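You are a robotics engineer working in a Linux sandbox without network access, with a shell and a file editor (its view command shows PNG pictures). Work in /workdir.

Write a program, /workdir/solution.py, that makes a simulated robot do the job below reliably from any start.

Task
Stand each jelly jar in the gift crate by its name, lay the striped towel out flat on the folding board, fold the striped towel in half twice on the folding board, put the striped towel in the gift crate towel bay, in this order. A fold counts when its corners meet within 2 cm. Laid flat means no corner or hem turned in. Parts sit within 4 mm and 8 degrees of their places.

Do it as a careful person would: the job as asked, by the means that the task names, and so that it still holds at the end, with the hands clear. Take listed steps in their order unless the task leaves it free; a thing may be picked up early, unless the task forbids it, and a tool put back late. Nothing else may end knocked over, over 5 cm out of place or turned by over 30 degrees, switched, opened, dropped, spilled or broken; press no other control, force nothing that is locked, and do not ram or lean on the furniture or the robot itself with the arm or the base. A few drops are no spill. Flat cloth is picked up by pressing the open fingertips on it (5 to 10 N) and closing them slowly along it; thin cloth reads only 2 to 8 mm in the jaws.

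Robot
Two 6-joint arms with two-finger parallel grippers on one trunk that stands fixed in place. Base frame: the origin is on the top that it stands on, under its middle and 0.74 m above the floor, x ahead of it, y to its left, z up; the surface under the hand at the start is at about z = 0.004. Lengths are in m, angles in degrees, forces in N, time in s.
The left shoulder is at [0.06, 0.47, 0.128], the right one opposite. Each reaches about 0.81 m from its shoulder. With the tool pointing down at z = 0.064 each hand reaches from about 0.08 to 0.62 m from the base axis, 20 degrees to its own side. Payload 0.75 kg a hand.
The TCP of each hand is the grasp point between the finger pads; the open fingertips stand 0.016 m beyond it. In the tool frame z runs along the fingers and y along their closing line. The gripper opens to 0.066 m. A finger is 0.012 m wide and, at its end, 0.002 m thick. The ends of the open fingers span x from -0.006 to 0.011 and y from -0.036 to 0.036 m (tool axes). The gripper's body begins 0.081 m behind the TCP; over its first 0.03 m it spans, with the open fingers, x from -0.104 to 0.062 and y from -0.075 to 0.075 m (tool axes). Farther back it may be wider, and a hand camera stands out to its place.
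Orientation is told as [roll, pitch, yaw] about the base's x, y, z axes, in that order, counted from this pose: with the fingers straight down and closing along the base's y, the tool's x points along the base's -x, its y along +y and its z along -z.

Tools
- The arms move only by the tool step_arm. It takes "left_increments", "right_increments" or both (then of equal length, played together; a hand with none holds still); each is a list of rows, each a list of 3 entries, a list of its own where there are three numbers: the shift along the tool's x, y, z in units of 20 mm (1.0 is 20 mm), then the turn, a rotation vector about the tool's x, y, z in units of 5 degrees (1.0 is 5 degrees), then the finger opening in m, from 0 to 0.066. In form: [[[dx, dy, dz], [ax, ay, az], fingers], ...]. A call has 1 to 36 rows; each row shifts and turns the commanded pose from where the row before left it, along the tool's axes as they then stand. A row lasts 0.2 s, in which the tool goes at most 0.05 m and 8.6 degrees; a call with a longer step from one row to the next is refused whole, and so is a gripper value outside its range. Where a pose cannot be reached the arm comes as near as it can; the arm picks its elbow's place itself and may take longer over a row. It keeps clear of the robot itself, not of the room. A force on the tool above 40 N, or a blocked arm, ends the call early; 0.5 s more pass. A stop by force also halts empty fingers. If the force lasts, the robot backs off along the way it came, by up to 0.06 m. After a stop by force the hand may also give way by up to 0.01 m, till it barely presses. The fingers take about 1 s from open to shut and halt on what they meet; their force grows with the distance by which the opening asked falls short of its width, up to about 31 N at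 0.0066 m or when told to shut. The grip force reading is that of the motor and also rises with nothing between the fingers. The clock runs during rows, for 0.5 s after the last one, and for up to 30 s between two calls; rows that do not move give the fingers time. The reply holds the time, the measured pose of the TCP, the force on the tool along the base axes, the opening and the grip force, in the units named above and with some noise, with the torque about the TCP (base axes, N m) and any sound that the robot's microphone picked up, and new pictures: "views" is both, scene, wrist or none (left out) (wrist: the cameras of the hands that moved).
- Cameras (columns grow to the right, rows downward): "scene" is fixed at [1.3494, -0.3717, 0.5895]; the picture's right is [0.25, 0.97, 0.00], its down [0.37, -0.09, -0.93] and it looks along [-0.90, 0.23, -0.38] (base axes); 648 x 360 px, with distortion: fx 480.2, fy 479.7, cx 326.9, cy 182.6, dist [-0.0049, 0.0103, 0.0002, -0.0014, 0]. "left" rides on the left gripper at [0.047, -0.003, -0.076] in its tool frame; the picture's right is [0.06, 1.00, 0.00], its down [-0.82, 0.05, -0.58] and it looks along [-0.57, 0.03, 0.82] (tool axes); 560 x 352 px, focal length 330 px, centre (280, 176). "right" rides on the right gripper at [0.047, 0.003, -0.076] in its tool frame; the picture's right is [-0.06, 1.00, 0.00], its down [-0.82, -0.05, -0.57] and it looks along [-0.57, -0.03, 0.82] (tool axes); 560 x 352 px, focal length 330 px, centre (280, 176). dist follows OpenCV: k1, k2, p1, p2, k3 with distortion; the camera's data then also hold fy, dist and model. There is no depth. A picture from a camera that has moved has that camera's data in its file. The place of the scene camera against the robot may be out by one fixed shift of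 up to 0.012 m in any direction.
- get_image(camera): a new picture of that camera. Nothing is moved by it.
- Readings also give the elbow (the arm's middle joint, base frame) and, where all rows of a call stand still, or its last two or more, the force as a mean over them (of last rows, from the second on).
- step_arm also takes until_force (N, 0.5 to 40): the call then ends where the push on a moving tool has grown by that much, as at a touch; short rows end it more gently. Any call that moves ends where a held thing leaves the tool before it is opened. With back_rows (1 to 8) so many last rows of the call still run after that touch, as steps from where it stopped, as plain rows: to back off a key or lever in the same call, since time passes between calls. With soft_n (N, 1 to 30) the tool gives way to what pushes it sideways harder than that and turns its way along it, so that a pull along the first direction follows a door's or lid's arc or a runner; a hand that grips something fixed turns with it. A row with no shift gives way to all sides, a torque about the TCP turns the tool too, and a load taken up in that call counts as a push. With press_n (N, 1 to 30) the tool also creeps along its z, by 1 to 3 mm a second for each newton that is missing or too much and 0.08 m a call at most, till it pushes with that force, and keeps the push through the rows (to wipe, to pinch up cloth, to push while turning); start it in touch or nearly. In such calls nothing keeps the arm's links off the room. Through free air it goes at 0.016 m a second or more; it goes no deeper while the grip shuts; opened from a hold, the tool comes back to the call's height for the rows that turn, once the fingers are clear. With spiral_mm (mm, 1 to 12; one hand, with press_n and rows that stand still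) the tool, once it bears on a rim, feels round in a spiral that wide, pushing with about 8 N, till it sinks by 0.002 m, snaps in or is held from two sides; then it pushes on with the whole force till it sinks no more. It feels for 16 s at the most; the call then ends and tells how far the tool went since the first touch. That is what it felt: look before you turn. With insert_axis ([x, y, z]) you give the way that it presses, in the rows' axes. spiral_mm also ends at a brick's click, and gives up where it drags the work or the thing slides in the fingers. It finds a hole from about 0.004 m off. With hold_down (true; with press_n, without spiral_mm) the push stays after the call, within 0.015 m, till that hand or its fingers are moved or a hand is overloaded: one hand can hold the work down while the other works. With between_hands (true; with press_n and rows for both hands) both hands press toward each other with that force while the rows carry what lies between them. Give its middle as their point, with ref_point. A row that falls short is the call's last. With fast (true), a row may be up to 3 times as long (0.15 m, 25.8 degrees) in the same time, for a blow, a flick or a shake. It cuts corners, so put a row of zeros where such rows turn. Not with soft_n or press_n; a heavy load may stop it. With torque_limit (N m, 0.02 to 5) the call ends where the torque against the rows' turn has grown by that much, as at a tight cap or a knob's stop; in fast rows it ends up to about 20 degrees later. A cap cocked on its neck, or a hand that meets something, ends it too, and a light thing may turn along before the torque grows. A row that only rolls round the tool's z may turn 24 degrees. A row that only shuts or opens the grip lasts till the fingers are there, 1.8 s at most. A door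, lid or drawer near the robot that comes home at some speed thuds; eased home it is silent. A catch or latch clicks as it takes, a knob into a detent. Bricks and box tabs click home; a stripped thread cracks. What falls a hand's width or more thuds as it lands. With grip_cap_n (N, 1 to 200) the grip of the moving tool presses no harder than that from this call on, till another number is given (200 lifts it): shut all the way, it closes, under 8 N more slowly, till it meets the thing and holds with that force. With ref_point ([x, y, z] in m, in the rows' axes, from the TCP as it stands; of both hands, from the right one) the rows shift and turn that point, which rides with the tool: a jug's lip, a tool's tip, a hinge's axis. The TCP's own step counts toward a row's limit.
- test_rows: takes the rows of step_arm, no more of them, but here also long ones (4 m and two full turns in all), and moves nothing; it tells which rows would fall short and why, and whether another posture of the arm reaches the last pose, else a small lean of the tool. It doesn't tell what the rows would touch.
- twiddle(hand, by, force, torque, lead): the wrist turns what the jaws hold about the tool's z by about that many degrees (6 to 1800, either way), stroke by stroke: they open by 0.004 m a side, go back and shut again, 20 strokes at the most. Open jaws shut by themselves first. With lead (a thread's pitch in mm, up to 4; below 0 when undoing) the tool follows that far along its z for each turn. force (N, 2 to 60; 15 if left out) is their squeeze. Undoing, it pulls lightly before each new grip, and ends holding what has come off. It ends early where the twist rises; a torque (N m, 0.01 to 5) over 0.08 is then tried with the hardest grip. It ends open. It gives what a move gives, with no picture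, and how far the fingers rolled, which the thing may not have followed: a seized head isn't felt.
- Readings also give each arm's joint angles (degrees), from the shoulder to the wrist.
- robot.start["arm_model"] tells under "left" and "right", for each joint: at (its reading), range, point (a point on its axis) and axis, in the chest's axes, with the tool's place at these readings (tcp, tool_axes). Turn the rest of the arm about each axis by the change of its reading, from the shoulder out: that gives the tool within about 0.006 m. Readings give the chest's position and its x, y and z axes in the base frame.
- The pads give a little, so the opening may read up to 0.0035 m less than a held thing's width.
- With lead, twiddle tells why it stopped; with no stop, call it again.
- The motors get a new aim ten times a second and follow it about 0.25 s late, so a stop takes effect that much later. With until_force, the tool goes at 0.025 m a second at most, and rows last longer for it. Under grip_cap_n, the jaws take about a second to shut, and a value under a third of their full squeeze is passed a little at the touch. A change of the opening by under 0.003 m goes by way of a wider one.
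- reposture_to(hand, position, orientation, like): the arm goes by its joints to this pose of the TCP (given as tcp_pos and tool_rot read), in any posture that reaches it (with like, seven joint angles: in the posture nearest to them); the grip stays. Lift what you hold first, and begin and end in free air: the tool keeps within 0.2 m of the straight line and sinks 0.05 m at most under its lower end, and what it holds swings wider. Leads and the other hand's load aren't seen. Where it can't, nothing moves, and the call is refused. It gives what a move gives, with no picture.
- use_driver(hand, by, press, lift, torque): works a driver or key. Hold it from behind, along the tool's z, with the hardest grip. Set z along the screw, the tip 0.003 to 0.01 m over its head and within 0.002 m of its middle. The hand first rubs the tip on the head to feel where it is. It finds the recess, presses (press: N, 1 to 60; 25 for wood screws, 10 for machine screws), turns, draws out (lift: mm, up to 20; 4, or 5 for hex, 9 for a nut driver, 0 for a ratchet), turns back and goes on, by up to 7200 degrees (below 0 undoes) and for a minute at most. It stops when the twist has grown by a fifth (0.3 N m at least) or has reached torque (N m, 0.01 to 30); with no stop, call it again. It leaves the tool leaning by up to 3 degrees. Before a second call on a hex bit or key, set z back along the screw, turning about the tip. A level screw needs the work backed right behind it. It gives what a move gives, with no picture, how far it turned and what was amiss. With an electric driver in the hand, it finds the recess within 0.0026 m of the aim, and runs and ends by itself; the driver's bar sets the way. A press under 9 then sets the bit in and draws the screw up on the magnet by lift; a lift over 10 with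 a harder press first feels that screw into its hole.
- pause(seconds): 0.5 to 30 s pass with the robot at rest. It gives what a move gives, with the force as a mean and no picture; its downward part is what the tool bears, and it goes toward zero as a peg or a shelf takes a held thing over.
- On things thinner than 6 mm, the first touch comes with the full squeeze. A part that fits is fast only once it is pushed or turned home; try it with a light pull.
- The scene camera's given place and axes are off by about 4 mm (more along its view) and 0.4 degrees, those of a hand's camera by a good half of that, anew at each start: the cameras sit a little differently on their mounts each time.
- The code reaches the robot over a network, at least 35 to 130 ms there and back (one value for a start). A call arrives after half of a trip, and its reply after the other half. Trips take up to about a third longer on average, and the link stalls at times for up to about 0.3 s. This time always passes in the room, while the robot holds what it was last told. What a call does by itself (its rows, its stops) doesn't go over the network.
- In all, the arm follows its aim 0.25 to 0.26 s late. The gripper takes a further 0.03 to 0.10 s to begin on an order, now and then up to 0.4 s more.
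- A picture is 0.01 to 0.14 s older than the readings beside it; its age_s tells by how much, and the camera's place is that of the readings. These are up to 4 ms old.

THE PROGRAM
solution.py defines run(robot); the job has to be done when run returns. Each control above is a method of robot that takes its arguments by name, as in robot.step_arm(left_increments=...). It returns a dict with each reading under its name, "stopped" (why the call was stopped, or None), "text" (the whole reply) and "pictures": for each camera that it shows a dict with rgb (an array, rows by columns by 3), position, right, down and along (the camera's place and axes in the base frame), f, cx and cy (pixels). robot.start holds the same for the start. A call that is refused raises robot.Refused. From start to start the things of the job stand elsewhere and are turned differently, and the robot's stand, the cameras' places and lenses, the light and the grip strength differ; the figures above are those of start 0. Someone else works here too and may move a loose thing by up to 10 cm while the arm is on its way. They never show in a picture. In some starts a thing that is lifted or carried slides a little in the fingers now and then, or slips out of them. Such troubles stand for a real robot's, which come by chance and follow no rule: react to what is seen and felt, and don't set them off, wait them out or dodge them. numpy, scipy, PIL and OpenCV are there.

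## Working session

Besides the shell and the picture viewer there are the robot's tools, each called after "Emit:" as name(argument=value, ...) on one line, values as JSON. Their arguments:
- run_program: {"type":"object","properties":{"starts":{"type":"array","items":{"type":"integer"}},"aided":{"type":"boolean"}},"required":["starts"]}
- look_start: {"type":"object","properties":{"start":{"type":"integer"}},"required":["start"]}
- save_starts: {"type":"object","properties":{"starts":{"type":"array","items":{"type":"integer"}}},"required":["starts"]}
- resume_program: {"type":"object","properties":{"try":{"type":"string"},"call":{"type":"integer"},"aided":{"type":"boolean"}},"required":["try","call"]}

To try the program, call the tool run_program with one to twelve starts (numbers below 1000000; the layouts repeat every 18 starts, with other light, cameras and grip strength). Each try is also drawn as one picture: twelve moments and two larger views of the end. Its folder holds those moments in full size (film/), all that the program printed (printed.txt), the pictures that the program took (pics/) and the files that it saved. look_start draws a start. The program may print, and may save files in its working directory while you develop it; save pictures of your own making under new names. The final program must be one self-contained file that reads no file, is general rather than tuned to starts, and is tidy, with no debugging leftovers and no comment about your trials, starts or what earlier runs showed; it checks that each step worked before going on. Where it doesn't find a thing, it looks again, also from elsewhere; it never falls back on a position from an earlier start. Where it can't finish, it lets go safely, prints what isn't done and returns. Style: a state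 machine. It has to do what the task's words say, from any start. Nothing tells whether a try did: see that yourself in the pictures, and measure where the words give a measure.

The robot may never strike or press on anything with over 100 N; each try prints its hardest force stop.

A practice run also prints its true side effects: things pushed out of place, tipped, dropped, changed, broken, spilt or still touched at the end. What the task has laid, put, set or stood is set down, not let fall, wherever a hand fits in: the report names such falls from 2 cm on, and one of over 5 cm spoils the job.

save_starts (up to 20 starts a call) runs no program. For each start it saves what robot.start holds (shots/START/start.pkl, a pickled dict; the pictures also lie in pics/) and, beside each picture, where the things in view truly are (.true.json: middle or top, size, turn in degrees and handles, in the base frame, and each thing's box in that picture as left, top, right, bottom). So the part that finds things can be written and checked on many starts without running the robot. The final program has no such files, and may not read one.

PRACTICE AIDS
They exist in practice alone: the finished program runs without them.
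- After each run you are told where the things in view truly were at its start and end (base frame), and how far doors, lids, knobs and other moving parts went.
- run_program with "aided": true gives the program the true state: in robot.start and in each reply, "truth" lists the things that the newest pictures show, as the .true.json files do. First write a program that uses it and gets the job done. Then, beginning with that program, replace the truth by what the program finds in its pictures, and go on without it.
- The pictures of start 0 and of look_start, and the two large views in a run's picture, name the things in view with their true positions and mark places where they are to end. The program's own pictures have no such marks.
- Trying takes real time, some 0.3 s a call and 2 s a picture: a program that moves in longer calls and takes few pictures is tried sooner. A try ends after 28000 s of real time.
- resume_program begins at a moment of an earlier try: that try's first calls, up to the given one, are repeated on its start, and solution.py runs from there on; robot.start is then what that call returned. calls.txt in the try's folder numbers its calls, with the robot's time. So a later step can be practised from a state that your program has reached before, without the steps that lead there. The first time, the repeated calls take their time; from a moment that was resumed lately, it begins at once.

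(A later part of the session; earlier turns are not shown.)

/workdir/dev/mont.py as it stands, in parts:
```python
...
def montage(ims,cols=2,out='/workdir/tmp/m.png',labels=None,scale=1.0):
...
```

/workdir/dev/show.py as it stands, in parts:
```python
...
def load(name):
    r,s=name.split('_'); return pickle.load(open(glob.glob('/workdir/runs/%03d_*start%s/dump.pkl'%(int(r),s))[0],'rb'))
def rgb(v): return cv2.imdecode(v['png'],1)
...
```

```bash
cd /workdir/dev; cat parts/00_head.py parts/20_arm.py; cat debug.py; cat common.py; cat sp.sh dg.sh
```

```text
"""Pack the gift crate: stand the jars by their names, spread the towel, fold it twice, put it in the bay.

Lengths are in m and angles in degrees, in the base frame. A hand's pose is the true place of the
middle of its fingertips with the tool's axes; the readings are corrected by joint offsets that are
measured on the folding board at the start.
"""
from collections import Counter, namedtuple

import cv2
import numpy as np
from scipy import ndimage
from scipy.optimize import least_squares, linear_sum_assignment
from scipy.spatial.transform import Rotation

OPEN, SHUT = 0.066, 0.0
FINGERTIP = 0.016                       # beyond the TCP
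BOARD_HALF = np.array([0.158, 0.203])
BOARD_TOP = 0.004
UP = np.array([0.0, 0.0, 1.0])


class Trouble(Exception):
    """A step did not work; the message says what was seen or felt."""
# ---------------------------------------------------------------- arms

Goal = namedtuple("Goal", "at axes opening", defaults=(None, None, None))    # None: stays as it is


class Arm:
    """Kinematics, calibration and state of one arm."""

    UPPER_ARM = np.array([0.06, 0.0, 0.30])
    FOREARM = 0.30
    HAND = 0.1997 + FINGERTIP
    WRIST_TO_TOOL = turn(1, 90)
    CAMERA_AT = np.array([0.047, 0.0, -0.076 - FINGERTIP])
    CAMERA_PITCH = 35.0

    def __init__(self, name, start):
        model = start["arm_model"][name]
        self.name = name
        self.side = 1.0 if name == "left" else -1.0
        self.senses = np.array([-self.side, 1, 1, -self.side, 1, -self.side])
        self.shoulder = np.add(start["chest position"], model["point"][1])
        self.limits = np.delete(model["range"], 2, axis=0)
        self.errors = np.zeros(12)      # joint offsets, then the camera's turn and shift on its mount
        self.opening = OPEN
        self.take_readings(start)
        self.aim = self.reading         # the commanded pose, in the readings' terms
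        self.goal = self.pose           # where the last move was to end, in true terms

    def take_readings(self, reply):
        axes = Rotation.from_euler("xyz", reply[self.name + "_tool_rot"], degrees=True).as_matrix() @ FINGERS_DOWN
        self.reading = Pose(np.array(reply[self.name + "_tcp_pos"]) + FINGERTIP * axes[:, 2], axes)
        self.joints = np.delete(reply[self.name + "_joint angles"], 2)
        self.width = reply[self.name + "_grip_width"]
        self.force = np.array(reply[self.name + "_ft_force"])
        self.twist = reply[self.name + "_torque"] @ axes[:, 0]      # that one fingertip bearing more gives

    def forward(self, joints):
        q = joints * self.senses
        upper = turn(2, q[0]) @ turn(1, q[1])
        lower = upper @ turn(1, q[2] - 90)
        hand = lower @ turn(0, q[3]) @ turn(1, q[4]) @ turn(0, q[5])
        at = self.shoulder + upper @ self.UPPER_ARM + self.FOREARM * lower[:, 0] + self.HAND * hand[:, 0]
        return Pose(at, hand @ self.WRIST_TO_TOOL)

    def inverse(self, pose):
        """Joint angles for a pose, with the arm stretched toward it where it is out of reach."""
        wrist = pose.at - self.HAND * pose.axes[:, 2] - self.shoulder
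        span, upper = length(wrist), length(self.UPPER_ARM)
        rise = np.degrees(np.arcsin(wrist[2] / span))
        at_shoulder, at_wrist = (np.degrees(np.arccos(np.clip((a * a + span * span - b * b) / (2 * a * span), -1, 1)))
                                 for a, b in ((upper, self.FOREARM), (self.FOREARM, upper)))
        shoulder = heading(self.UPPER_ARM[::2]) - rise - at_shoulder
        slope = at_wrist - rise
        hand = (turn(2, heading(wrist)) @ turn(1, slope)).T @ pose.axes @ self.WRIST_TO_TOOL.T
        wrist_joints = np.degrees([np.arctan2(hand[1, 0], -hand[2, 0]), np.arccos(np.clip(hand[0, 0], -1, 1)),
                                   np.arctan2(hand[0, 1], hand[0, 2])])
        return np.array([heading(wrist), shoulder, slope + 90 - shoulder, *wrist_joints]) * self.senses

    def offset_by(self, pose, joints, offsets):
        """The pose, carried along with the hand as the joints turn by the offsets."""
        before, after = self.forward(joints), self.forward(joints + offsets)
        change = after.axes @ before.axes.T
        return Pose(after.at + change @ (pose.at - before.at), change @ pose.axes)

    @property
    def pose(self):
        return self.offset_by(self.reading, self.joints, self.errors[:6])

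    def as_read(self, pose):
        return self.offset_by(pose, self.inverse(pose), -self.errors[:6])

    def camera(self, told, joints, errors):
        """True pose of the hand camera from the one that came with its picture."""
        at, axes = self.offset_by(told, joints, errors[:6])
        return Pose(at + axes @ errors[9:], axes @ spin(errors[6:9]))

    def reaches(self, pose):
        """Whether the arm gets there with room to spare, short of a stretched elbow or a straight wrist."""
        joints = self.inverse(pose) - self.errors[:6]
        inside = (joints > self.limits[:, 0] + 4) & (joints < self.limits[:, 1] - 4)
        return inside.all() and joints[2] > 32 and joints[4] > 15 and abs(joints[3]) < 100

    def upright(self, at, yaw, pitch=0.0):
        """The pose at this place, yaw and pitch that leans no farther away from the shoulder than it has to."""
        for away in np.arange(0, 81, 2.0):
            lean = pitch * toward(yaw) + away * toward(self.bearing(at))
            pose = Pose(np.array(at, float), tool_axes(yaw, length(lean), heading(lean)))
            if self.reaches(pose):
                return pose
        raise Trouble(f"the {self.name} hand does not reach {np.round(at, 2)}")

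    def level(self, at, yaw, most):
        """The most upright pose at this place and yaw that has both fingertips equally high, or None."""
        for lean in sorted(np.arange(-most, most + 1, 2.0), key=abs):
            pose = Pose(np.array(at, float), tool_axes(yaw, lean))
            if self.reaches(pose):
                return pose
        return None

    def roll(self, at, yaw):
        """About how far the wrist is turned from its middle at this place and yaw."""
        return wrap(yaw - self.bearing(at))

    def bearing(self, point):
        return heading(np.asarray(point)[:2] - self.shoulder[:2])

    def viewpoint(self, target, yaw, lean, distance):
        """The pose in which the camera looks at the target from that distance."""
        sight = tool_axes(yaw, lean + self.CAMERA_PITCH)[:, 2]
        axes = tool_axes(yaw, lean)
        return Pose(target - distance * sight - axes @ self.CAMERA_AT, axes)

    def by_least_turn(self, yaws):
        now = self.roll(self.goal.at, yaw_and_lean(self.goal.axes)[0])
        return sorted(yaws, key=lambda yaw: abs(self.roll(self.goal.at, yaw) - now))

    def vantage(self, target, distance, yaws, least_lean=-35):
        """A viewpoint in reach that looks as steeply down as it can, from one of these yaws."""
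        for reach in distance * np.array([1.0, 0.9, 0.8, 0.7, 0.6]):
            for lean in range(least_lean, least_lean + 35 if reach > 0.75 * distance else 40, 5):
                for yaw in yaws:
                    pose = self.viewpoint(target, yaw, lean, reach)
                    if self.reaches(pose) and self.is_clear(pose):
                        return pose
        raise Trouble(f"the {self.name} camera finds no view of {np.round(target, 2)}")

    def is_clear(self, pose):
        """Whether the hand keeps away from the table, its own shoulder and the pole in the middle."""
        hand = pose.at - np.outer([0.0, 0.1, 0.2], pose.axes[:, 2])
        return (pose.at[2] > 0.1 and length(hand[:, :2] - self.shoulder[:2]).min() > 0.13
                and length(hand[:, :2]).min() > 0.15)

    def between(self, start, end, share):
        """A pose on the straight way between two others, which does not turn the wrist through its stop."""
        (yaw, lean), (end_yaw, end_lean) = yaw_and_lean(start.axes), yaw_and_lean(end.axes)
        yaw += share * (self.roll(end.at, end_yaw) - self.roll(start.at, yaw)
                        + wrap(self.bearing(end.at) - self.bearing(start.at)))
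        lean = lean + share * (end_lean - lean)
        return Pose(start.at + share * (end.at - start.at), tool_axes(yaw, length(lean), heading(lean)))

    def rows_to(self, goal, count):
        """`count` rows of step_arm along the straight way to the goal."""
        start, opening = self.goal, self.opening
        left_over = self.as_read(start)
        lag = self.aim.at - left_over.at, spin_between(left_over.axes, self.aim.axes)
        rows = []
        for share in np.arange(1, count + 1) / count:
            at, axes = self.as_read(self.between(start, goal, share))
            aim = Pose(at + (1 - share) * lag[0], axes @ spin((1 - share) * lag[1]))
            shift = aim.at - self.aim.at - FINGERTIP * (aim.axes[:, 2] - self.aim.axes[:, 2])
            self.opening = opening + share * (goal.opening - opening)
            rows.append([(shift @ self.aim.axes / 0.02).tolist(), (spin_between(self.aim.axes, aim.axes) / 5).tolist(),
                         float(np.clip(self.opening, SHUT, OPEN))])
            self.aim = aim
        self.goal = Pose(goal.at, goal.axes)
        return rows

    def complete(self, goal):
        goal = Goal(*goal)
        return Goal(self.goal.at if goal.at is None else np.array(goal.at, float),
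                    self.goal.axes if goal.axes is None else goal.axes,
                    self.opening if goal.opening is None else goal.opening)

    def rows_needed(self, goal, speed):
        """Rows that keep a move within the speed and within what a row may do."""
        poses = [self.aim] + [self.as_read(self.between(self.goal, goal, share)) for share in np.arange(7) / 6]
        angles, ways = np.array([(length(spin_between(a.axes, b.axes)), length(a.at - b.at))
                                 for a, b in zip(poses, poses[1:])]).T
        angle = angles[0] + 6 * angles[1:].max()
        way = ways[0] + 6 * ways[1:].max() + FINGERTIP * np.radians(angle)
        return int(np.ceil(max(way / min(0.2 * speed, 0.045), angle / 7.8, 1e-3)))


class Rig:
    """Both arms and the cameras, in true terms."""

    MOST_ROWS = 36

    def __init__(self, robot):
        self.robot = robot
        self.left, self.right = Arm("left", robot.start), Arm("right", robot.start)
        self.arms = (self.left, self.right)
        self.scene_errors = np.zeros(6)     # the scene camera's turn and shift

    def other(self, arm):
        return self.right if arm is self.left else self.left

    def move(self, paths, speed=0.2, least_rows=1, rest=0, **options):
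        """Take each arm through its goals, in step with the other. Returns why it was stopped, or None."""
        rows = {arm: [] for arm in paths}
        for leg in zip(*paths.values()):
            goals = {arm: arm.complete(goal) for arm, goal in zip(paths, leg)}
            count = max(least_rows, *(arm.rows_needed(goal, speed) for arm, goal in goals.items()))
            for arm, goal in goals.items():
                rows[arm] += arm.rows_to(goal, count)
        for arm in paths:
            rows[arm] += [[[0, 0, 0], [0, 0, 0], rows[arm][-1][2]]] * rest
        for first in range(0, max(map(len, rows.values())), self.MOST_ROWS):
            call = {arm.name + "_increments": rows[arm][first:first + self.MOST_ROWS] for arm in paths}
            reply = self.robot.step_arm(**call, views="none", **options)
            for arm in self.arms:
                arm.take_readings(reply)
            if reply["stopped"] or "press_n" in options:
                for arm in paths:
                    arm.aim, arm.goal = arm.reading, arm.pose
            if reply["stopped"]:
                return reply["stopped"]
        return None

    def go(self, arm, *goals, **options):
        return self.move({arm: goals}, **options)

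    def travel(self, arm, pose, opening=None):
        """Take a free hand to a pose, in an arc round its shoulder, and let it come to rest."""
        at, axes = arm.between(arm.goal, pose, 0.5)
        first, half, last = (length(point[:2] - arm.shoulder[:2]) for point in (arm.goal.at, at, pose.at))
        outward = max(min(first, last, 0.25) - half, 0) * toward(arm.bearing(at))
        self.go(arm, Goal(at + at_height(outward, 0), axes), Goal(*pose, opening), speed=0.25, rest=1)

    def park(self, arm):
        self.travel(arm, Pose(np.array([0.3, arm.side * 0.4, 0.25]), tool_axes(-arm.side * 30)), OPEN)

    def make_way(self, arm):
        """Park the other arm, unless it is over on its own side already."""
        other = self.other(arm)
        if other.side * other.goal.at[1] < 0.3:
            self.park(other)

    def settle(self, arms, within=0.0015, tries=3):
        """Make up for sag and friction until the readings agree with the last goals."""
        for _ in range(tries):
            off = [arm for arm in arms if length(arm.pose.at - arm.goal.at) > within
                   or length(spin_between(arm.pose.axes, arm.goal.axes)) > 600 * within]
            if not off:
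                return
            for arm in off:
                arm.aim = arm.reading
            self.move({arm: [Goal()] for arm in off})

    def close_in(self, paths, speed=0.08):
        """Go through goals that all lead one way, making up on each leg for the lag that the last one showed."""
        for leg in zip(*paths.values()):
            self.move({arm: [goal] for arm, goal in zip(paths, leg)}, speed)
            for arm in paths:
                arm.aim = arm.reading

    def look(self, arm=None):
        """A new picture from an arm's camera, or from the scene camera."""
        name = arm.name if arm else "scene"
        view = View(self.robot.get_image(camera=name)["pictures"][name])
        view.arm, view.told = arm, Pose(view.at, view.axes)
        view.joints, view.opening = (arm.joints, arm.opening) if arm else (None, None)
        view.at, view.axes = self.camera(view, arm.errors if arm else self.scene_errors)
        return view

    @staticmethod
    def camera(view, errors):
        if view.arm:
            return view.arm.camera(view.told, view.joints, errors)
        return Pose(view.told.at + errors[3:], view.told.axes @ spin(errors[:3]))
import pickle as _pickle, time as _time, traceback as _tb, sys as _sys
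np.set_printoptions(precision=4,suppress=True,linewidth=200)
_F=open('dbg.txt','w')
def dbg(*a):
    _F.write(' '.join(str(x) for x in a)+'\n'); _F.flush()
class Spy:
    def __init__(s,robot):
        s._r=robot; s.start=robot.start; s.Refused=robot.Refused; s.n=0; s.t=0; s.truth={}; s.log=[]; s.views=[]; s._take(robot.start)
    def _take(s,r):
        for t in r.get('truth',[]) or []: s.truth[t['name']]=t
        s.t=r.get('time',s.t)
    def __getattr__(s,name):
        f=getattr(s._r,name)
        def g(**kw):
            r=f(**kw); s.n+=1; s._take(r); s.last=r
            fr=_sys._getframe(1); names=[]
            while fr and len(names)<3:
                if fr.f_code.co_name not in('move','go','look','<dictcomp>','<genexpr>','_look'): names.append(fr.f_code.co_name)
                fr=fr.f_back
            s.where='<'.join(names)
            if name=='get_image':
                t=s.truth.get('striped towel',{}) if r.get('truth') else {}
                dbg('#%d t%.0f PIC%d'%(s.n,s.t,len(s.views)),kw['camera'],s.where,t.get('own_corners',''),t.get('lies_open',''),t.get('top_z',''))
            else:
                hs=[h for h in('left','right') if h+'_increments' in kw or kw.get('hand')==h]
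                dbg('#%d t%.0f'%(s.n,s.t),s.where,{k:v for k,v in kw.items() if 'incr' not in k and k!='views'} or '',*['%s%d %s %s F%s w%s'%(h[0].upper(),len(kw.get(h+'_increments',[])),r[h+'_tcp_pos'],r[h+'_tool_rot'],r[h+'_ft_force'],r[h+'_grip_width']) for h in hs],r['stopped'] or '',*[l for l in r['text'].split('\n') if not l.startswith(('time','left_','right_','chest','left joints','right joints')) and l!=r['stopped']])
            s.log.append({k:v for k,v in r.items() if k not in('pictures','text')})
            return r
        return g
_look0=Rig.look
def _look(self,arm=None,*a,**k):
    v=_look0(self,arm,*a,**k); r=self.robot
    r.views.append(dict(n=r.n,t=r.t,where=r.where,cam=arm.name if arm else 'scene',png=cv2.imencode('.png',v.rgb)[1],view={k:(tuple(x) if k=='told' else x) for k,x in v.__dict__.items() if k not in('rgb','arm') and not k.startswith('_')},
        truth={t['name']:t for t in r.last.get('truth',[]) or []},poses={x.name:(*x.pose,x.width) for x in self.arms},errors={x.name:x.errors for x in self.arms}))
    return v
Rig.look=_look
def harness(fn):
    def run(robot):
        s=Spy(robot); t0=_time.time()
        try: fn(s)
        except Exception as e:
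            dbg(_tb.format_exc()); print('EXC',repr(e))
        finally:
            dbg('real time',round(_time.time()-t0))
            _pickle.dump(dict(views=s.views,log=s.log,start={k:v for k,v in robot.start.items() if k!='pictures'}),open('dump.pkl','wb'))
    return run
def draw(o,name,pts=(),tips=True):
    im=np.uint8(o.rgb[...,::-1]).copy()
    cs,_=cv2.findContours(np.uint8(o.mask),cv2.RETR_EXTERNAL,cv2.CHAIN_APPROX_NONE); cv2.drawContours(im,cs,-1,(0,255,0),1)
    px=lambda p:tuple(int(round(x)) for x in o.grid.index(p)[::-1])
    for t in (o.tips() if tips else []):
        cv2.line(im,px(t.at),px(t.at+0.025*t.inward),(0,0,255),2); cv2.line(im,px(t.at),px(t.at+0.03*t.long_edge),(0,255,255),2); cv2.putText(im,'%d'%t.flaw,px(t.at-0.02*t.inward),0,0.6,(255,0,255),2)
    for p in pts: cv2.circle(im,px(np.asarray(p)),5,(0,255,255),2)
    cv2.imwrite('o_%s.png'%name,im)
import os
START=int(os.getcwd().split('start')[-1].split('_')[0]) if 'start' in os.getcwd() else -1
def survey(rig):
    scene=rig.look(); board=find_board(scene); views=[scene]
    L,R=rig.left,rig.right
    rig.park(L,R)
    for arm,plan in((L,[(-105,0,.35,.1),(-75,15,.35,0),(-60,0,.42,.1)]),(R,[(-15,-25,.35,0),(90,15,.35,-.05),(150,-35,.35,-.05)])):
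        for yaw,lean,dist,dy in plan:
            rig.travel(arm,arm.viewpoint(at_height(board.place([0,dy]),BOARD_TOP),yaw,lean,dist)); views.append(rig.look(arm))
        if arm is L: rig.park(arm)
        arm.fingers=finger_mask(views[-3:])
    board,n=calibrate(rig,views,board)
    dbg('board',board,n)
    return board
def true_corners(rig):
    return np.array(rig.robot.truth['striped towel']['own_corners'])
def restore(rig,name):
    import glob,re
    r,s=name.split('_'); d=glob.glob('/workdir/runs/%03d_*start%s'%(int(r),s))[0]
    if os.path.exists(d+'/state.pkl'): st=_pickle.load(open(d+'/state.pkl','rb'))
    else:
        D=_pickle.load(open(d+'/dump.pkl','rb')); V=D['views']
        class W: pass
        def w(v): x=W(); x.rgb=cv2.imdecode(v['png'],1); return x
        m=re.search(r'board Frame\(centre=array\(\[(.*),(.*)\]\), yaw=np.float64\((.*?)\)',open(d+'/dbg.txt').read())
        st=dict(errors=V[-1]['errors'],fingers={n:finger_mask([w(v) for v in V if v['cam']==n][:3]) for n in('left','right')},board=([float(m[1]),float(m[2])],float(m[3])))
    for a in rig.arms:
        a.errors=st['errors'][a.name]; a.fingers=st['fingers'][a.name]; a.goal=a.pose; a.opening=SHUT if a.width<0.02 else a.width
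    _pickle.dump(st,open('state.pkl','wb'))
    return Frame(np.array(st['board'][0]),st['board'][1])
def pairs(rig):
    t=rig.robot.truth.get('striped towel')
    if not t: return ''
    C=true_corners(rig); d=lambda a,b:'%d-%d %s'%(a,b,((C[a]-C[b])*1e3).round().astype(int).tolist())
    return ' '.join(d(a,b) for a,b in((0,1),(3,2),(0,3),(1,2)))+' spread %.0f open %.2f top %.0f c0 %s'%(1e3*max(length(a-b) for a in C for b in C),t['lies_open'],1e3*t['top_z'],C[0].tolist())
def st(a): p=a.pose; return 'tilt %.2f z %.1f Fz %.1f Tx %.2f xy %s w %.1f'%(np.degrees(np.arcsin(p.axes[2,1])),p.at[2]*1e3,a.force[2],a.twist,p.at[:2].round(4),a.width*1e3)
def TRUE(rig,f):
    t=rig.robot.truth.get(f+' jelly jar'); return t and (t['centre'],t['tilt'],t['foot_top_z'])
def mm(a): return (np.asarray(a)*1e3).round().astype(int).tolist()
def note(F,tag,cam=0):
    rig=F.rig
    if cam!=0 and (cam or SCENES): rig.look(cam)
    t=rig.robot.truth.get('striped towel'); C=true_corners(rig) if t else []
    dbg('NOTE',tag,'t%.0f'%rig.robot.t,[mm(a.pose.at) for a in rig.arms],[a.width for a in rig.arms],'C',str(mm(C)).replace(' ',''),t and t['top_z'])
SCENES=True
def tip(a,end,tag):
    p=a.pose; o=p.at-a.width/2*p.axes[:,1]*np.sign(p.axes[2,1])
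    dbg('NOTE tip',tag,'in %.1f side %.1f z %.1f'%(1e3*(o[:2]-end.at)@end.way,1e3*(o[:2]-end.at)@end.side,1e3*o[2]),'at',mm(o),a.force,a.width)
for s in $2; do echo "== $s"; grep -h "^STATE spread\|^STATE fold_l\|^HANDLE\|^OPEN\|^HANG\|^STRETCH\|^APEX\|Error\|Trouble" ../runs/$(printf %03d $1)_start$s/dbg.txt | python -c "
import sys,re
out=''
for l in sys.stdin:
    l=l.strip()
    if l.startswith('STATE'): out+='\n'+l.split()[1][:4]+' %d'%float(l.split()[2])
    elif l.startswith('HANDLE'): out+=' sh'+l.split()[1]
    elif l.startswith('OPEN'):
        m=re.search(r'centre=array\(\[(.*?),(.*?)\]\), yaw=np.float\d+\((.*?)\)\) \[(.*?)\] \[(.*?)\] dent (\S+) (\S+) (\S+)',l)
        f=lambda s:','.join('%d'%round(1e3*float(x)) for x in s.split())
        out+=' OPEN c%s yaw%d sz%s gaps%s dent%s side%d %s'%(f(m[1]+' '+m[2]),float(m[3]),f(m[4]),f(m[5]),f(m[6]),float(m[7]),'' if m[8]=='True' else 'PART')
    elif l.startswith('HANG'): out+=' hang'+l.split()[1][:4]
    elif l.startswith('STRETCH'): out+=' str(%s %s)'%(l.split()[1][:4],l.split()[-3][:5])
    elif l.startswith('APEX'): out+=' apex'+('None' if l.endswith('None') else re.search(r'flaw=np.float\d+\((\d+)',l)[1])
    else: out+=' '+l[-70:]
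print(out[1:])"; done
grep -h "^NOTE\|^RESULT\|^SIGHT\|^STATE\|^OVERHANG\|^SCOOP\|^lean\|^CMD\|Error\|Trouble" ../runs/$(printf %03d $1)_*start${2:-*}/dbg.txt | sed 's/array//g; s/, /,/g' | cut -c1-${3:-230}
```

```bash
cd /workdir/dev; grep -H "^NOTE PINCHED\|^NOTE DOWN\|^RESULT (0.116, 0.344)" ../runs/06[3-9]_start*/dbg.txt | sed 's/..\/runs\///; s/\/dbg.txt//; s/array//g; s/, /,/g' | cut -c1-210; cat show.py
```

```text
063_start11:RESULT (0.116,0.344) 0-1 [-6,9,2] 3-2 [0,9,-5] 0-3 [-18,350,-3] 1-2 [-12,350,-10] spread 360 open 0.52 top 17 c0 [0.306,0.045,0.009] ('| size',[126,355],'gaps',[4,4,2,3],'dent',4,np.True_,Frame(cent
063_start11:RESULT (0.116,0.344) 0-1 [-5,9,2] 3-2 [1,9,-7] 0-3 [-24,352,3] 1-2 [-18,352,-6] spread 362 open 0.52 top 17 c0 [0.305,0.006,0.009] ('| size',[126,356],'gaps',[3,4,8,2],'dent',4,np.True_,Frame(centre
063_start11:RESULT (0.116,0.344) 0-1 [-5,10,2] 3-2 [1,10,-7] 0-3 [-24,351,3] 1-2 [-18,351,-6] spread 362 open 0.52 top 17 c0 [0.305,0.003,0.009] ('| size',[126,357],'gaps',[3,4,3,1],'dent',4,np.True_,Frame(cent
067_start11:NOTE PINCHED t286 [[292,-5,8],[296,-284,16]] [0.002,0.002] C [[184,41,5],[405,38,5],[413,-314,9],[196,-310,5]] 0.031
067_start11:NOTE DOWN t296 [[204,-9,11],[209,-274,14]] [0.002,0.002] C [[309,52,9],[314,42,8],[327,-313,10],[327,-303,7]] 0.026
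067_start11:RESULT (0.116,0.344) 0-1 [-5,10,0] 3-2 [0,10,-4] 0-3 [-19,354,3] 1-2 [-14,354,-1] spread 364 open 0.51 top 14 c0 [0.31,0.052,0.009] ('| size',[129,355],'gaps',[3,6,6,2],'dent',6,np.True_,Frame(centr
067_start11:RESULT (0.116,0.344) 0-1 [-5,10,0] 3-2 [2,9,-5] 0-3 [-17,353,3] 1-2 [-10,352,-2] spread 362 open 0.52 top 15 c0 [0.315,0.002,0.009] ('| size',[127,356],'gaps',[1,5,7,2],'dent',4,np.True_,Frame(centr
069_start10:NOTE PINCHED t567 [[279,-4,9],[278,-281,17]] [0.0022,0.0022] C [[390,40,10],[173,28,5],[199,-325,11],[391,-314,5]] 0.04
069_start10:NOTE DOWN t577 [[203,-8,14],[208,-273,14]] [0.0022,0.0022] C [[306,43,9],[307,27,5],[285,-323,5],[312,-312,5]] 0.035
069_start10:RESULT (0.116,0.344) 0-1 [-1,17,5] 3-2 [27,13,0] 0-3 [-6,356,5] 1-2 [22,352,0] spread 370 open 0.52 top 20 c0 [0.307,0.043,0.01] ('| size',[138,360],'gaps',[8,18,7,8],'dent',12,np.True_,Frame(centre
069_start10:RESULT (0.116,0.344) 0-1 [0,15,5] 3-2 [26,13,0] 0-3 [-1,355,5] 1-2 [25,353,0] spread 369 open 0.52 top 20 c0 [0.314,0.005,0.01] ('| size',[135,361],'gaps',[6,17,128,8],'dent',10,np.True_,Frame(centr
069_start10:RESULT (0.116,0.344) 0-1 [0,15,6] 3-2 [24,12,0] 0-3 [0,355,6] 1-2 [24,352,0] spread 368 open 0.52 top 20 c0 [0.314,0.005,0.011] ('| size',[135,361],'gaps',[5,17,4,9],'dent',10,np.True_,Frame(centre=
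069_start10:RESULT (0.116,0.344) 0-1 [0,15,6] 3-2 [25,12,0] 0-3 [-2,354,6] 1-2 [23,351,0] spread 367 open 0.52 top 20 c0 [0.314,0.005,0.011] ('| size',[135,360],'gaps',[4,17,3,8],'dent',10,np.True_,Frame(centre
069_start10:RESULT (0.116,0.344) 0-1 [-1,15,6] 3-2 [25,12,0] 0-3 [-3,354,6] 1-2 [23,351,0] spread 367 open 0.52 top 20 c0 [0.313,0.005,0.011] ('| size',[135,360],'gaps',[4,16,3,8],'dent',10,np.True_,Frame(centr
069_start14:NOTE PINCHED t297 [[289,-3,9],[289,-277,14]] [0.0022,0.0022] C [[377,49,8],[177,40,8],[183,-316,5],[403,-304,5]] 0.035
069_start14:NOTE DOWN t307 [[205,-8,14],[207,-272,14]] [0.0022,0.0022] C [[291,51,8],[311,43,7],[313,-313,6],[320,-303,5]] 0.039
069_start14:RESULT (0.116,0.344) 0-1 [-17,7,2] 3-2 [6,9,-1] 0-3 [-23,353,4] 1-2 [0,355,1] spread 362 open 0.52 top 22 c0 [0.297,0.05,0.009] ('| size',[137,360],'gaps',[2,19,12,16],'dent',15,np.True_,Frame(centr
069_start14:RESULT (0.116,0.344) 0-1 [-17,7,2] 3-2 [7,10,1] 0-3 [-18,354,5] 1-2 [6,357,4] spread 364 open 0.51 top 22 c0 [0.302,-0.003,0.009] ('| size',[137,359],'gaps',[2,20,11,15],'dent',14,np.True_,Frame(cen
069_start2:NOTE PINCHED t321 [[284,-67,35],[291,-320,25]] [0.002,0.0023] C [[190,-12,5],[362,-5,10],[409,-350,9],[198,-363,7]] 0.055
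069_start2:NOTE DOWN t331 [[201,-55,11],[210,-320,13]] [0.0023,0.0023] C [[314,-3,5],[306,-35,21],[330,-347,11],[327,-353,5]] 0.027
069_start2:RESULT (0.116,0.344) 0-1 [4,29,-14] 3-2 [-3,-7,-5] 0-3 [-19,351,0] 1-2 [-26,315,9] spread 352 open 0.52 top 26 c0 [0.306,0.001,0.005] ('| size',[134,351],'gaps',[3,8,3,7],'dent',10,np.True_,Frame(cen
069_start2:RESULT (0.116,0.344) 0-1 [3,29,-10] 3-2 [-3,-6,-8] 0-3 [-22,351,5] 1-2 [-28,316,7] spread 352 open 0.52 top 26 c0 [0.305,-0.054,0.009] ('| size',[133,353],'gaps',[3,8,10,8],'dent',9,np.True_,Frame(ce
069_start3:NOTE PINCHED t454 [[287,-1,8],[290,-275,14]] [0.002,0.002] C [[399,-314,8],[184,-310,9],[175,39,6],[396,39,5]] 0.033
069_start3:NOTE DOWN t464 [[205,-4,12],[207,-271,12]] [0.002,0.002] C [[316,-311,11],[316,-305,5],[306,49,10],[311,36,7]] 0.031
069_start3:RESULT (0.116,0.344) 0-1 [0,-6,6] 3-2 [5,-13,-5] 0-3 [5,-347,5] 1-2 [10,-354,-6] spread 360 open 0.52 top 16 c0 [0.316,-0.311,0.011] ('| size',[130,354],'gaps',[1,4,7,2],'dent',6,np.True_,Frame(centr
069_start3:RESULT (0.116,0.344) 0-1 [0,-7,7] 3-2 [4,-12,-4] 0-3 [4,-348,4] 1-2 [8,-353,-7] spread 360 open 0.52 top 15 c0 [0.317,-0.361,0.011] ('| size',[129,356],'gaps',[0,1,12,2],'dent',6,np.True_,Frame(centr
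069_start4:NOTE PINCHED t614 [[295,6,13],[288,-265,18]] [0.002,0.0102] C [[400,42,5],[180,40,5],[197,-311,5],[385,-311,5]] 0.036
069_start4:NOTE DOWN t624 [[207,4,13],[204,-261,14]] [0.002,0.0032] C [[316,41,7],[312,44,7],[302,-311,7],[292,-312,7]] 0.027
069_start4:RESULT (0.116,0.344) 0-1 [2,-4,0] 3-2 [-17,-3,-5] 0-3 [33,352,1] 1-2 [14,353,-4] spread 357 open 0.51 top 25 c0 [0.315,0.039,0.007] ('| size',[140,359],'gaps',[22,8,13,2],'dent',25,np.True_,Frame(cen
069_start6:NOTE PINCHED t375 [[253,-49,10],[252,-321,18]] [0.0022,0.0022] C [[164,9,10],[365,-10,8],[361,-361,5],[148,-341,16]] 0.032
069_start6:NOTE DOWN t386 [[203,-51,15],[209,-314,13]] [0.0022,0.0022] C [[270,6,5],[310,-2,7],[321,-355,5],[321,-340,5]] 0.03
069_start6:RESULT (0.116,0.344) 0-1 [-27,13,-3] 3-2 [1,15,-1] 0-3 [-43,351,0] 1-2 [-15,353,2] spread 368 open 0.52 top 21 c0 [0.279,0.014,0.005] ('| size',[130,359],'gaps',[3,5,13,5],'dent',10,np.True_,Frame(ce
069_start6:RESULT (0.116,0.344) 0-1 [-27,15,-3] 3-2 [0,15,-1] 0-3 [-41,352,0] 1-2 [-14,352,2] spread 369 open 0.52 top 21 c0 [0.281,-0.042,0.005] ('| size',[129,360],'gaps',[3,4,15,5],'dent',8,np.True_,Frame(ce
069_start7:NOTE PINCHED t432 [[304,4,25],[292,-264,25]] [0.0018,0.0021] C [[402,-304,5],[188,-297,6],[200,54,5],[399,38,24]] 0.041
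069_start7:NOTE DOWN t441 [[209,5,11],[202,-261,13]] [0.0018,0.0021] C [[318,-301,7],[318,-300,5],[321,51,5],[308,39,28]] 0.028
069_start7:RESULT (0.116,0.344) 0-1 [-1,0,2] 3-2 [-14,-11,23] 0-3 [11,-341,-21] 1-2 [-2,-352,0] spread 352 open 0.51 top 28 c0 [0.317,-0.3,0.007] ('| size',[128,354],'gaps',[2,2,3,3],'dent',4,np.True_,Frame(cen
069_start7:RESULT (0.116,0.344) 0-1 [-1,-1,3] 3-2 [-14,-13,23] 0-3 [5,-341,-22] 1-2 [-8,-353,-2] spread 354 open 0.51 top 28 c0 [0.314,-0.364,0.006] ('| size',[128,353],'gaps',[2,3,4,3],'dent',5,np.True_,Frame(
069_start8:NOTE PINCHED t505 [[285,3,9],[282,-272,16]] [0.0018,0.0022] C [[401,-309,5],[185,-309,6],[182,42,5],[395,36,15]] 0.032
069_start8:NOTE DOWN t516 [[206,-2,15],[206,-266,13]] [0.002,0.0022] C [[325,-308,6],[322,-306,5],[318,47,7],[314,37,17]] 0.029
069_start8:RESULT (0.116,0.344) 0-1 [2,-2,1] 3-2 [-4,-9,10] 0-3 [11,-346,-11] 1-2 [5,-353,-2] spread 355 open 0.51 top 18 c0 [0.325,-0.308,0.006] ('| size',[130,353],'gaps',[2,5,8,1],'dent',7,np.True_,Frame(cen
069_start8:RESULT (0.116,0.344) 0-1 [2,-2,1] 3-2 [-3,-9,10] 0-3 [10,-346,-11] 1-2 [5,-353,-2] spread 355 open 0.52 top 18 c0 [0.325,-0.359,0.006] ('| size',[128,354],'gaps',[2,3,128,2],'dent',5,np.True_,Frame(c
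"""show.py run_start [pics a-b or list] [cols] [scale] [cam]"""
import sys,glob,pickle,cv2,numpy as np
from mont import montage
def load(name):
    r,s=name.split('_'); return pickle.load(open(glob.glob('/workdir/runs/%03d_*start%s/dump.pkl'%(int(r),s))[0],'rb'))
def rgb(v): return cv2.imdecode(v['png'],1)
if __name__=='__main__':
    ims=[];lab=[]
    for name in sys.argv[1].split(','):
        V=load(name)['views']; idx=[]
        for p in (sys.argv[2] if len(sys.argv)>2 else '7:').split(','):
            if ':' in p: a,b=p.split(':'); idx+=list(range(len(V)))[slice(int(a) if a else None,int(b) if b else None)]
            elif p.lstrip('-').isdigit(): idx+=[int(p)%len(V)] if int(p)<len(V) else []
            else: idx+=[i for i,v in enumerate(V) if p in v['where']]
        for i in idx:
            if len(sys.argv)>5 and V[i]['cam'] not in sys.argv[5]: continue
            ims.append(rgb(V[i])[...,::-1]); lab.append('%s p%d t%.0f %s %s'%(name,i,V[i]['t'],V[i]['cam'][0],V[i]['where'].split('<')[0]))
    montage(ims,int(sys.argv[3]) if len(sys.argv)>3 else 4,labels=lab,scale=float(sys.argv[4]) if len(sys.argv)>4 else 0.55)
```

```bash
cd /workdir/dev; python - <<'E'
from show import *
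ims=[];lab=[]
for name in '69_10 69_14 69_6 69_3 69_8 69_4'.split():
    V=load(name)['views']
    I=[i for i,v in enumerate(V) if 'fold_lengthwise' in v['where']]
    print(name,[(i,V[i]['cam'][0],V[i]['where'][:12]) for i in I])
    j=I[-1]+1
    while V[j]['cam']=='scene' or 'view' not in V[j]['where']: j+=1
    for i in [I[0],I[1],j]:
        ims.append(rgb(V[i])[...,::-1]); lab.append('%s p%d %s'%(name,i,V[i]['cam'][0]))
montage(ims,3,labels=lab,scale=0.9)
E
```

```text
69_10 [(83, 'l', 'fold_lengthw'), (84, 'r', 'fold_lengthw'), (85, 'r', 'note<fold_le'), (86, 'r', 'note<fold_le')]
69_14 [(51, 'l', 'fold_lengthw'), (52, 'r', 'fold_lengthw'), (53, 'r', 'note<fold_le'), (54, 'r', 'note<fold_le')]
69_6 [(57, 'l', 'fold_lengthw'), (58, 'r', 'fold_lengthw'), (59, 'r', 'note<fold_le'), (60, 'r', 'note<fold_le')]
69_3 [(72, 'l', 'fold_lengthw'), (73, 'r', 'fold_lengthw'), (74, 'r', 'note<fold_le'), (75, 'r', 'note<fold_le')]
69_8 [(69, 'l', 'fold_lengthw'), (70, 'r', 'fold_lengthw'), (71, 'r', 'note<fold_le'), (72, 'r', 'note<fold_le')]
69_4 [(95, 'l', 'fold_lengthw'), (96, 'r', 'fold_lengthw'), (97, 'r', 'note<fold_le'), (98, 'r', 'note<fold_le')]
```

View /workdir/tmp/m.png

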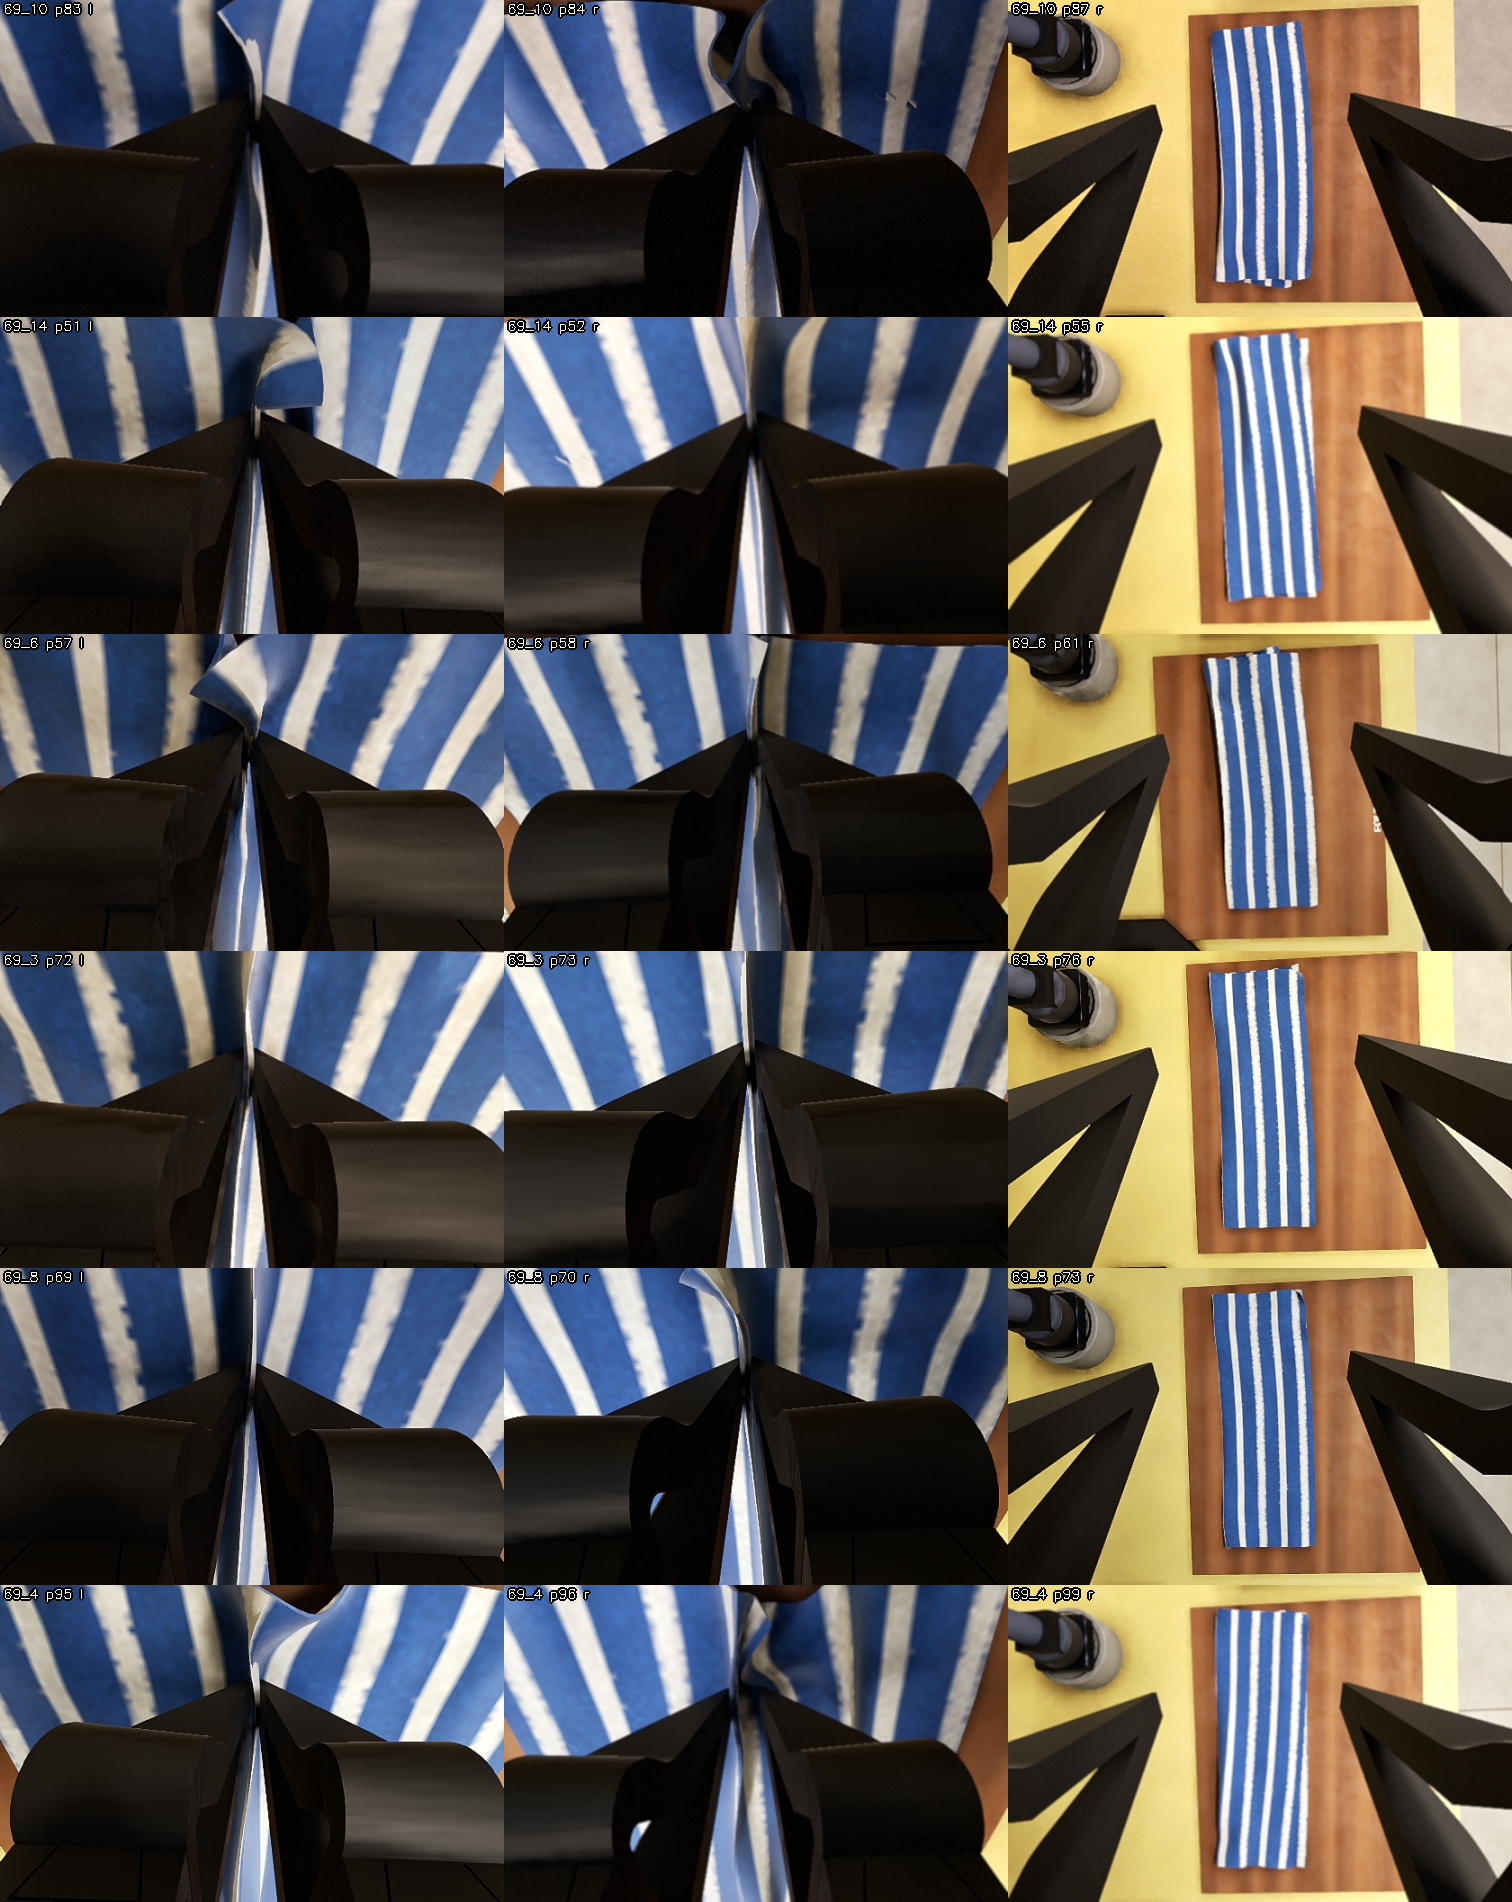

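```bash
cd /workdir/dev; ls; grep -n "SPAN\|RIDGE_" *.py parts_old*/70_fold.py | grep -v "^core.py" | cut -c1-220; ls ../runs | sed 's/_.*//' | sort | uniq -c | awk '{printf "%s:%s ",$2,$1}'; cat x9.py; cat e9.py | head -40
```

```text
70_along.py
__pycache__
build.py
cal0.py
cal1.py
cal2.py
cal3.py
col0.py
common.py
core.py
debug.py
dg.sh
e1.py
e10.py
e11.py
e2.py
e3.py
e4.py
e5.py
e6.py
e7.py
e8.py
e9.py
ed.py
f1.py
f2.py
fake.py
fr0.py
gs.py
hv.py
j0.py
j1.py
j2.py
j3.py
j4.py
j5.py
j6.py
j7.py
k1.py
k2.py
k3.py
kin0.py
lab.py
lib0.py
mont.py
ms.py
ms2.py
ov.py
parts
parts_old1
parts_old2
parts_old3
parts_old4
parts_old5
parts_old6
parts_old7
ps.py
queue.txt
sa.py
show.py
sp.sh
sv.py
t0.py
t1.py
t2.py
t3.py
t4.py
t5.py
t6.py
t7.py
t8.py
t9.py
v1.py
v2.py
vw.py
x.py
x1.py
x11.py
x12.py
x13.py
x2.py
x3.py
x4.py
x5.py
x6.py
x7.py
x8.py
x9.py
zv.py
parts_old2/70_fold.py:6:    SPAN = 0.135            # from the towel's middle to each hand in the first fold
parts_old2/70_fold.py:71:        routes = {arm: self.route(middle + arm.side * (self.SPAN - 0.003) * box.along, way, depth) for arm in arms}
parts_old2/70_fold.py:73:        if not cloth.pinch({arm: Grip(box.frame.place([0, arm.side * self.SPAN]), -arm.side * box.along,
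parts_old3/70_fold.py:6:    SPAN = 0.135            # from the towel's middle to each hand in the first fold
parts_old3/70_fold.py:70:        routes = {arm: self.route(middle + arm.side * (self.SPAN - 0.003) * box.along, way, depth) for arm in arms}
parts_old3/70_fold.py:72:        if not cloth.pinch({arm: Grip(box.frame.place([0, arm.side * self.SPAN]), -arm.side * box.along,
parts_old7/70_fold.py:6:    SPAN = 0.135                    # from the towel's middle to each hand in the first fold
parts_old7/70_fold.py:7:    RIDGE_OPENING, RIDGE_FORCE = 0.056, 13
parts_old7/70_fold.py:22:        ends = {arm: crease + arm.side * (self.SPAN - 0.003) * box.along for arm in arms}
parts_old7/70_fold.py:24:        spots = {arm: box.frame.place([0, arm.side * self.SPAN]) for arm in arms}
parts_old7/70_fold.py:25:        held = cloth.pinch({arm: Grip(spots[arm], -arm.side * box.along, opening=self.RIDGE_OPENING, route=routes[arm][2:])
parts_old7/70_fold.py:26:                            for arm in arms}, self.RIDGE_FORCE)
002:1 003:1 004:1 005:4 007:6 008:6 009:12 010:1 011:8 012:12 013:1 014:1 015:1 016:1 017:1 018:1 019:1 020:12 021:1 022:12 023:1 024:1 025:1 026:1 027:1 028:1 029:1 030:1 031:1 032:1 033:1 034:1 035:1 036:1 037:1 038:1 039:1 040:1 041:1 042:1 043:1 044:1 045:1 046:1 047:1 048:1 049:1 050:1 051:1 052:1 053:1 054:1 055:1 056:1 057:1 058:1 059:1 060:1 061:1 062:1 063:1 064:1 065:1 066:1 067:1 068:1 069:12 070:1 071:1 exec(open('/workdir/dev/lab.py').read())
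STOP=['take_out','jars']; SEEN=Counter()
def stop(job,state):
    print('%s@%d'%(state,job.rig.robot.t),end=' ')
    SEEN[state]+=1
    return SEEN[state]>4 or state in STOP or state=='spread' and job.box is not None
Job.stop=stop
NAME='22_11'; FIRST='spread'
def survey(job):
    cmd=pop(); dbg('CMD',cmd); exec(cmd,globals())
    rig=job.rig; job.board=restore(rig,NAME); job.jar_work,job.cloth=Jars(rig,job.board),Cloth(rig,job.board)
    job.spreader,job.folder=Spreader(job.cloth),Folder(job.cloth); job.likely=job.board.centre+(FIRST!='spread')*np.array([-0.05,0]) # LIKELY
    job.jar_work.crate=Frame(job.board.place([0.035,0.385]),job.board.yaw)
    return FIRST
Job.survey=survey
_free=Job.free_hands
run=harness(run)
exec(open('/workdir/dev/common.py').read())
def trial(cloth,grips,force,opening,axis):
    rig=cloth.rig; arms=list(grips); rig.look(); C0=true_corners(rig); top=lambda:rig.robot.truth['striped towel']['top_z']
    cloth.touch_down({a:cloth.pinch_pose(a,g) for a,g in grips.items()},opening); cloth.press(arms,force); dbg('PRESSED',*map(st,arms))
    rig.move({a:[Goal(a.goal.at,None,SHUT)] for a in arms},least_rows=8,rest=2,press_n=force)
    for a in arms: rig.look(a)
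    rig.look(); C=true_corners(rig)
    dbg('RES',force,opening,*map(st,arms),'drawn',((C-C0)[:,:2]@axis*1e3).round(),'top',top())
    rig.move({a:[Goal(opening=opening)] for a in arms},least_rows=8,rest=1,press_n=force)
    cloth.lift_off(arms); rig.look(); C=true_corners(rig)
    dbg('UNDONE',((C-C0)[:,:2]@axis*1e3).round(),'top',top())
def note(rig,name,o):
    b=Rectangle(o); dbg('RESULT',name,pairs(rig),'| size',b.size,'gaps',b.gaps.round(3),'yaw %.1f'%b.frame.yaw,b.frame.centre); return b
@harness
def run(robot):
    rig=Rig(robot); board=restore(rig,'12_16'); L,R=rig.arms; cloth=Cloth(rig,board); F=Folder(cloth); S=Spreader(cloth)
    rig.park(L); box=note(rig,'first',cloth.overview(board.centre)); S.slide(box); rig.park(L)
    box=note(rig,'flat',cloth.overview(board.centre))
    for force,opening in((7,0.06),(16,0.06),(16,0.052)):
        trial(cloth,{a:Grip(box.frame.place([0,a.side*0.135]),-a.side*box.along) for a in rig.arms},force,opening,box.across)
    rig.park(L); box=note(rig,'flat',cloth.overview(board.centre))
    cloth.PINCH_FORCE=14
    F.fold_lengthwise(box); rig.park(L)
    box=note(rig,'fold1',cloth.overview(board.place([-0.03,0.01])))
    for force,opening,off in ((7,0.06,0),(14,0.06,0),(22,0.06,0),(4,0.06,0),(14,0.045,0),(14,0.06,0.025)):
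        trial(cloth,{R:Grip(box.frame.place([off,0]),box.across)},force,opening,box.along)
```

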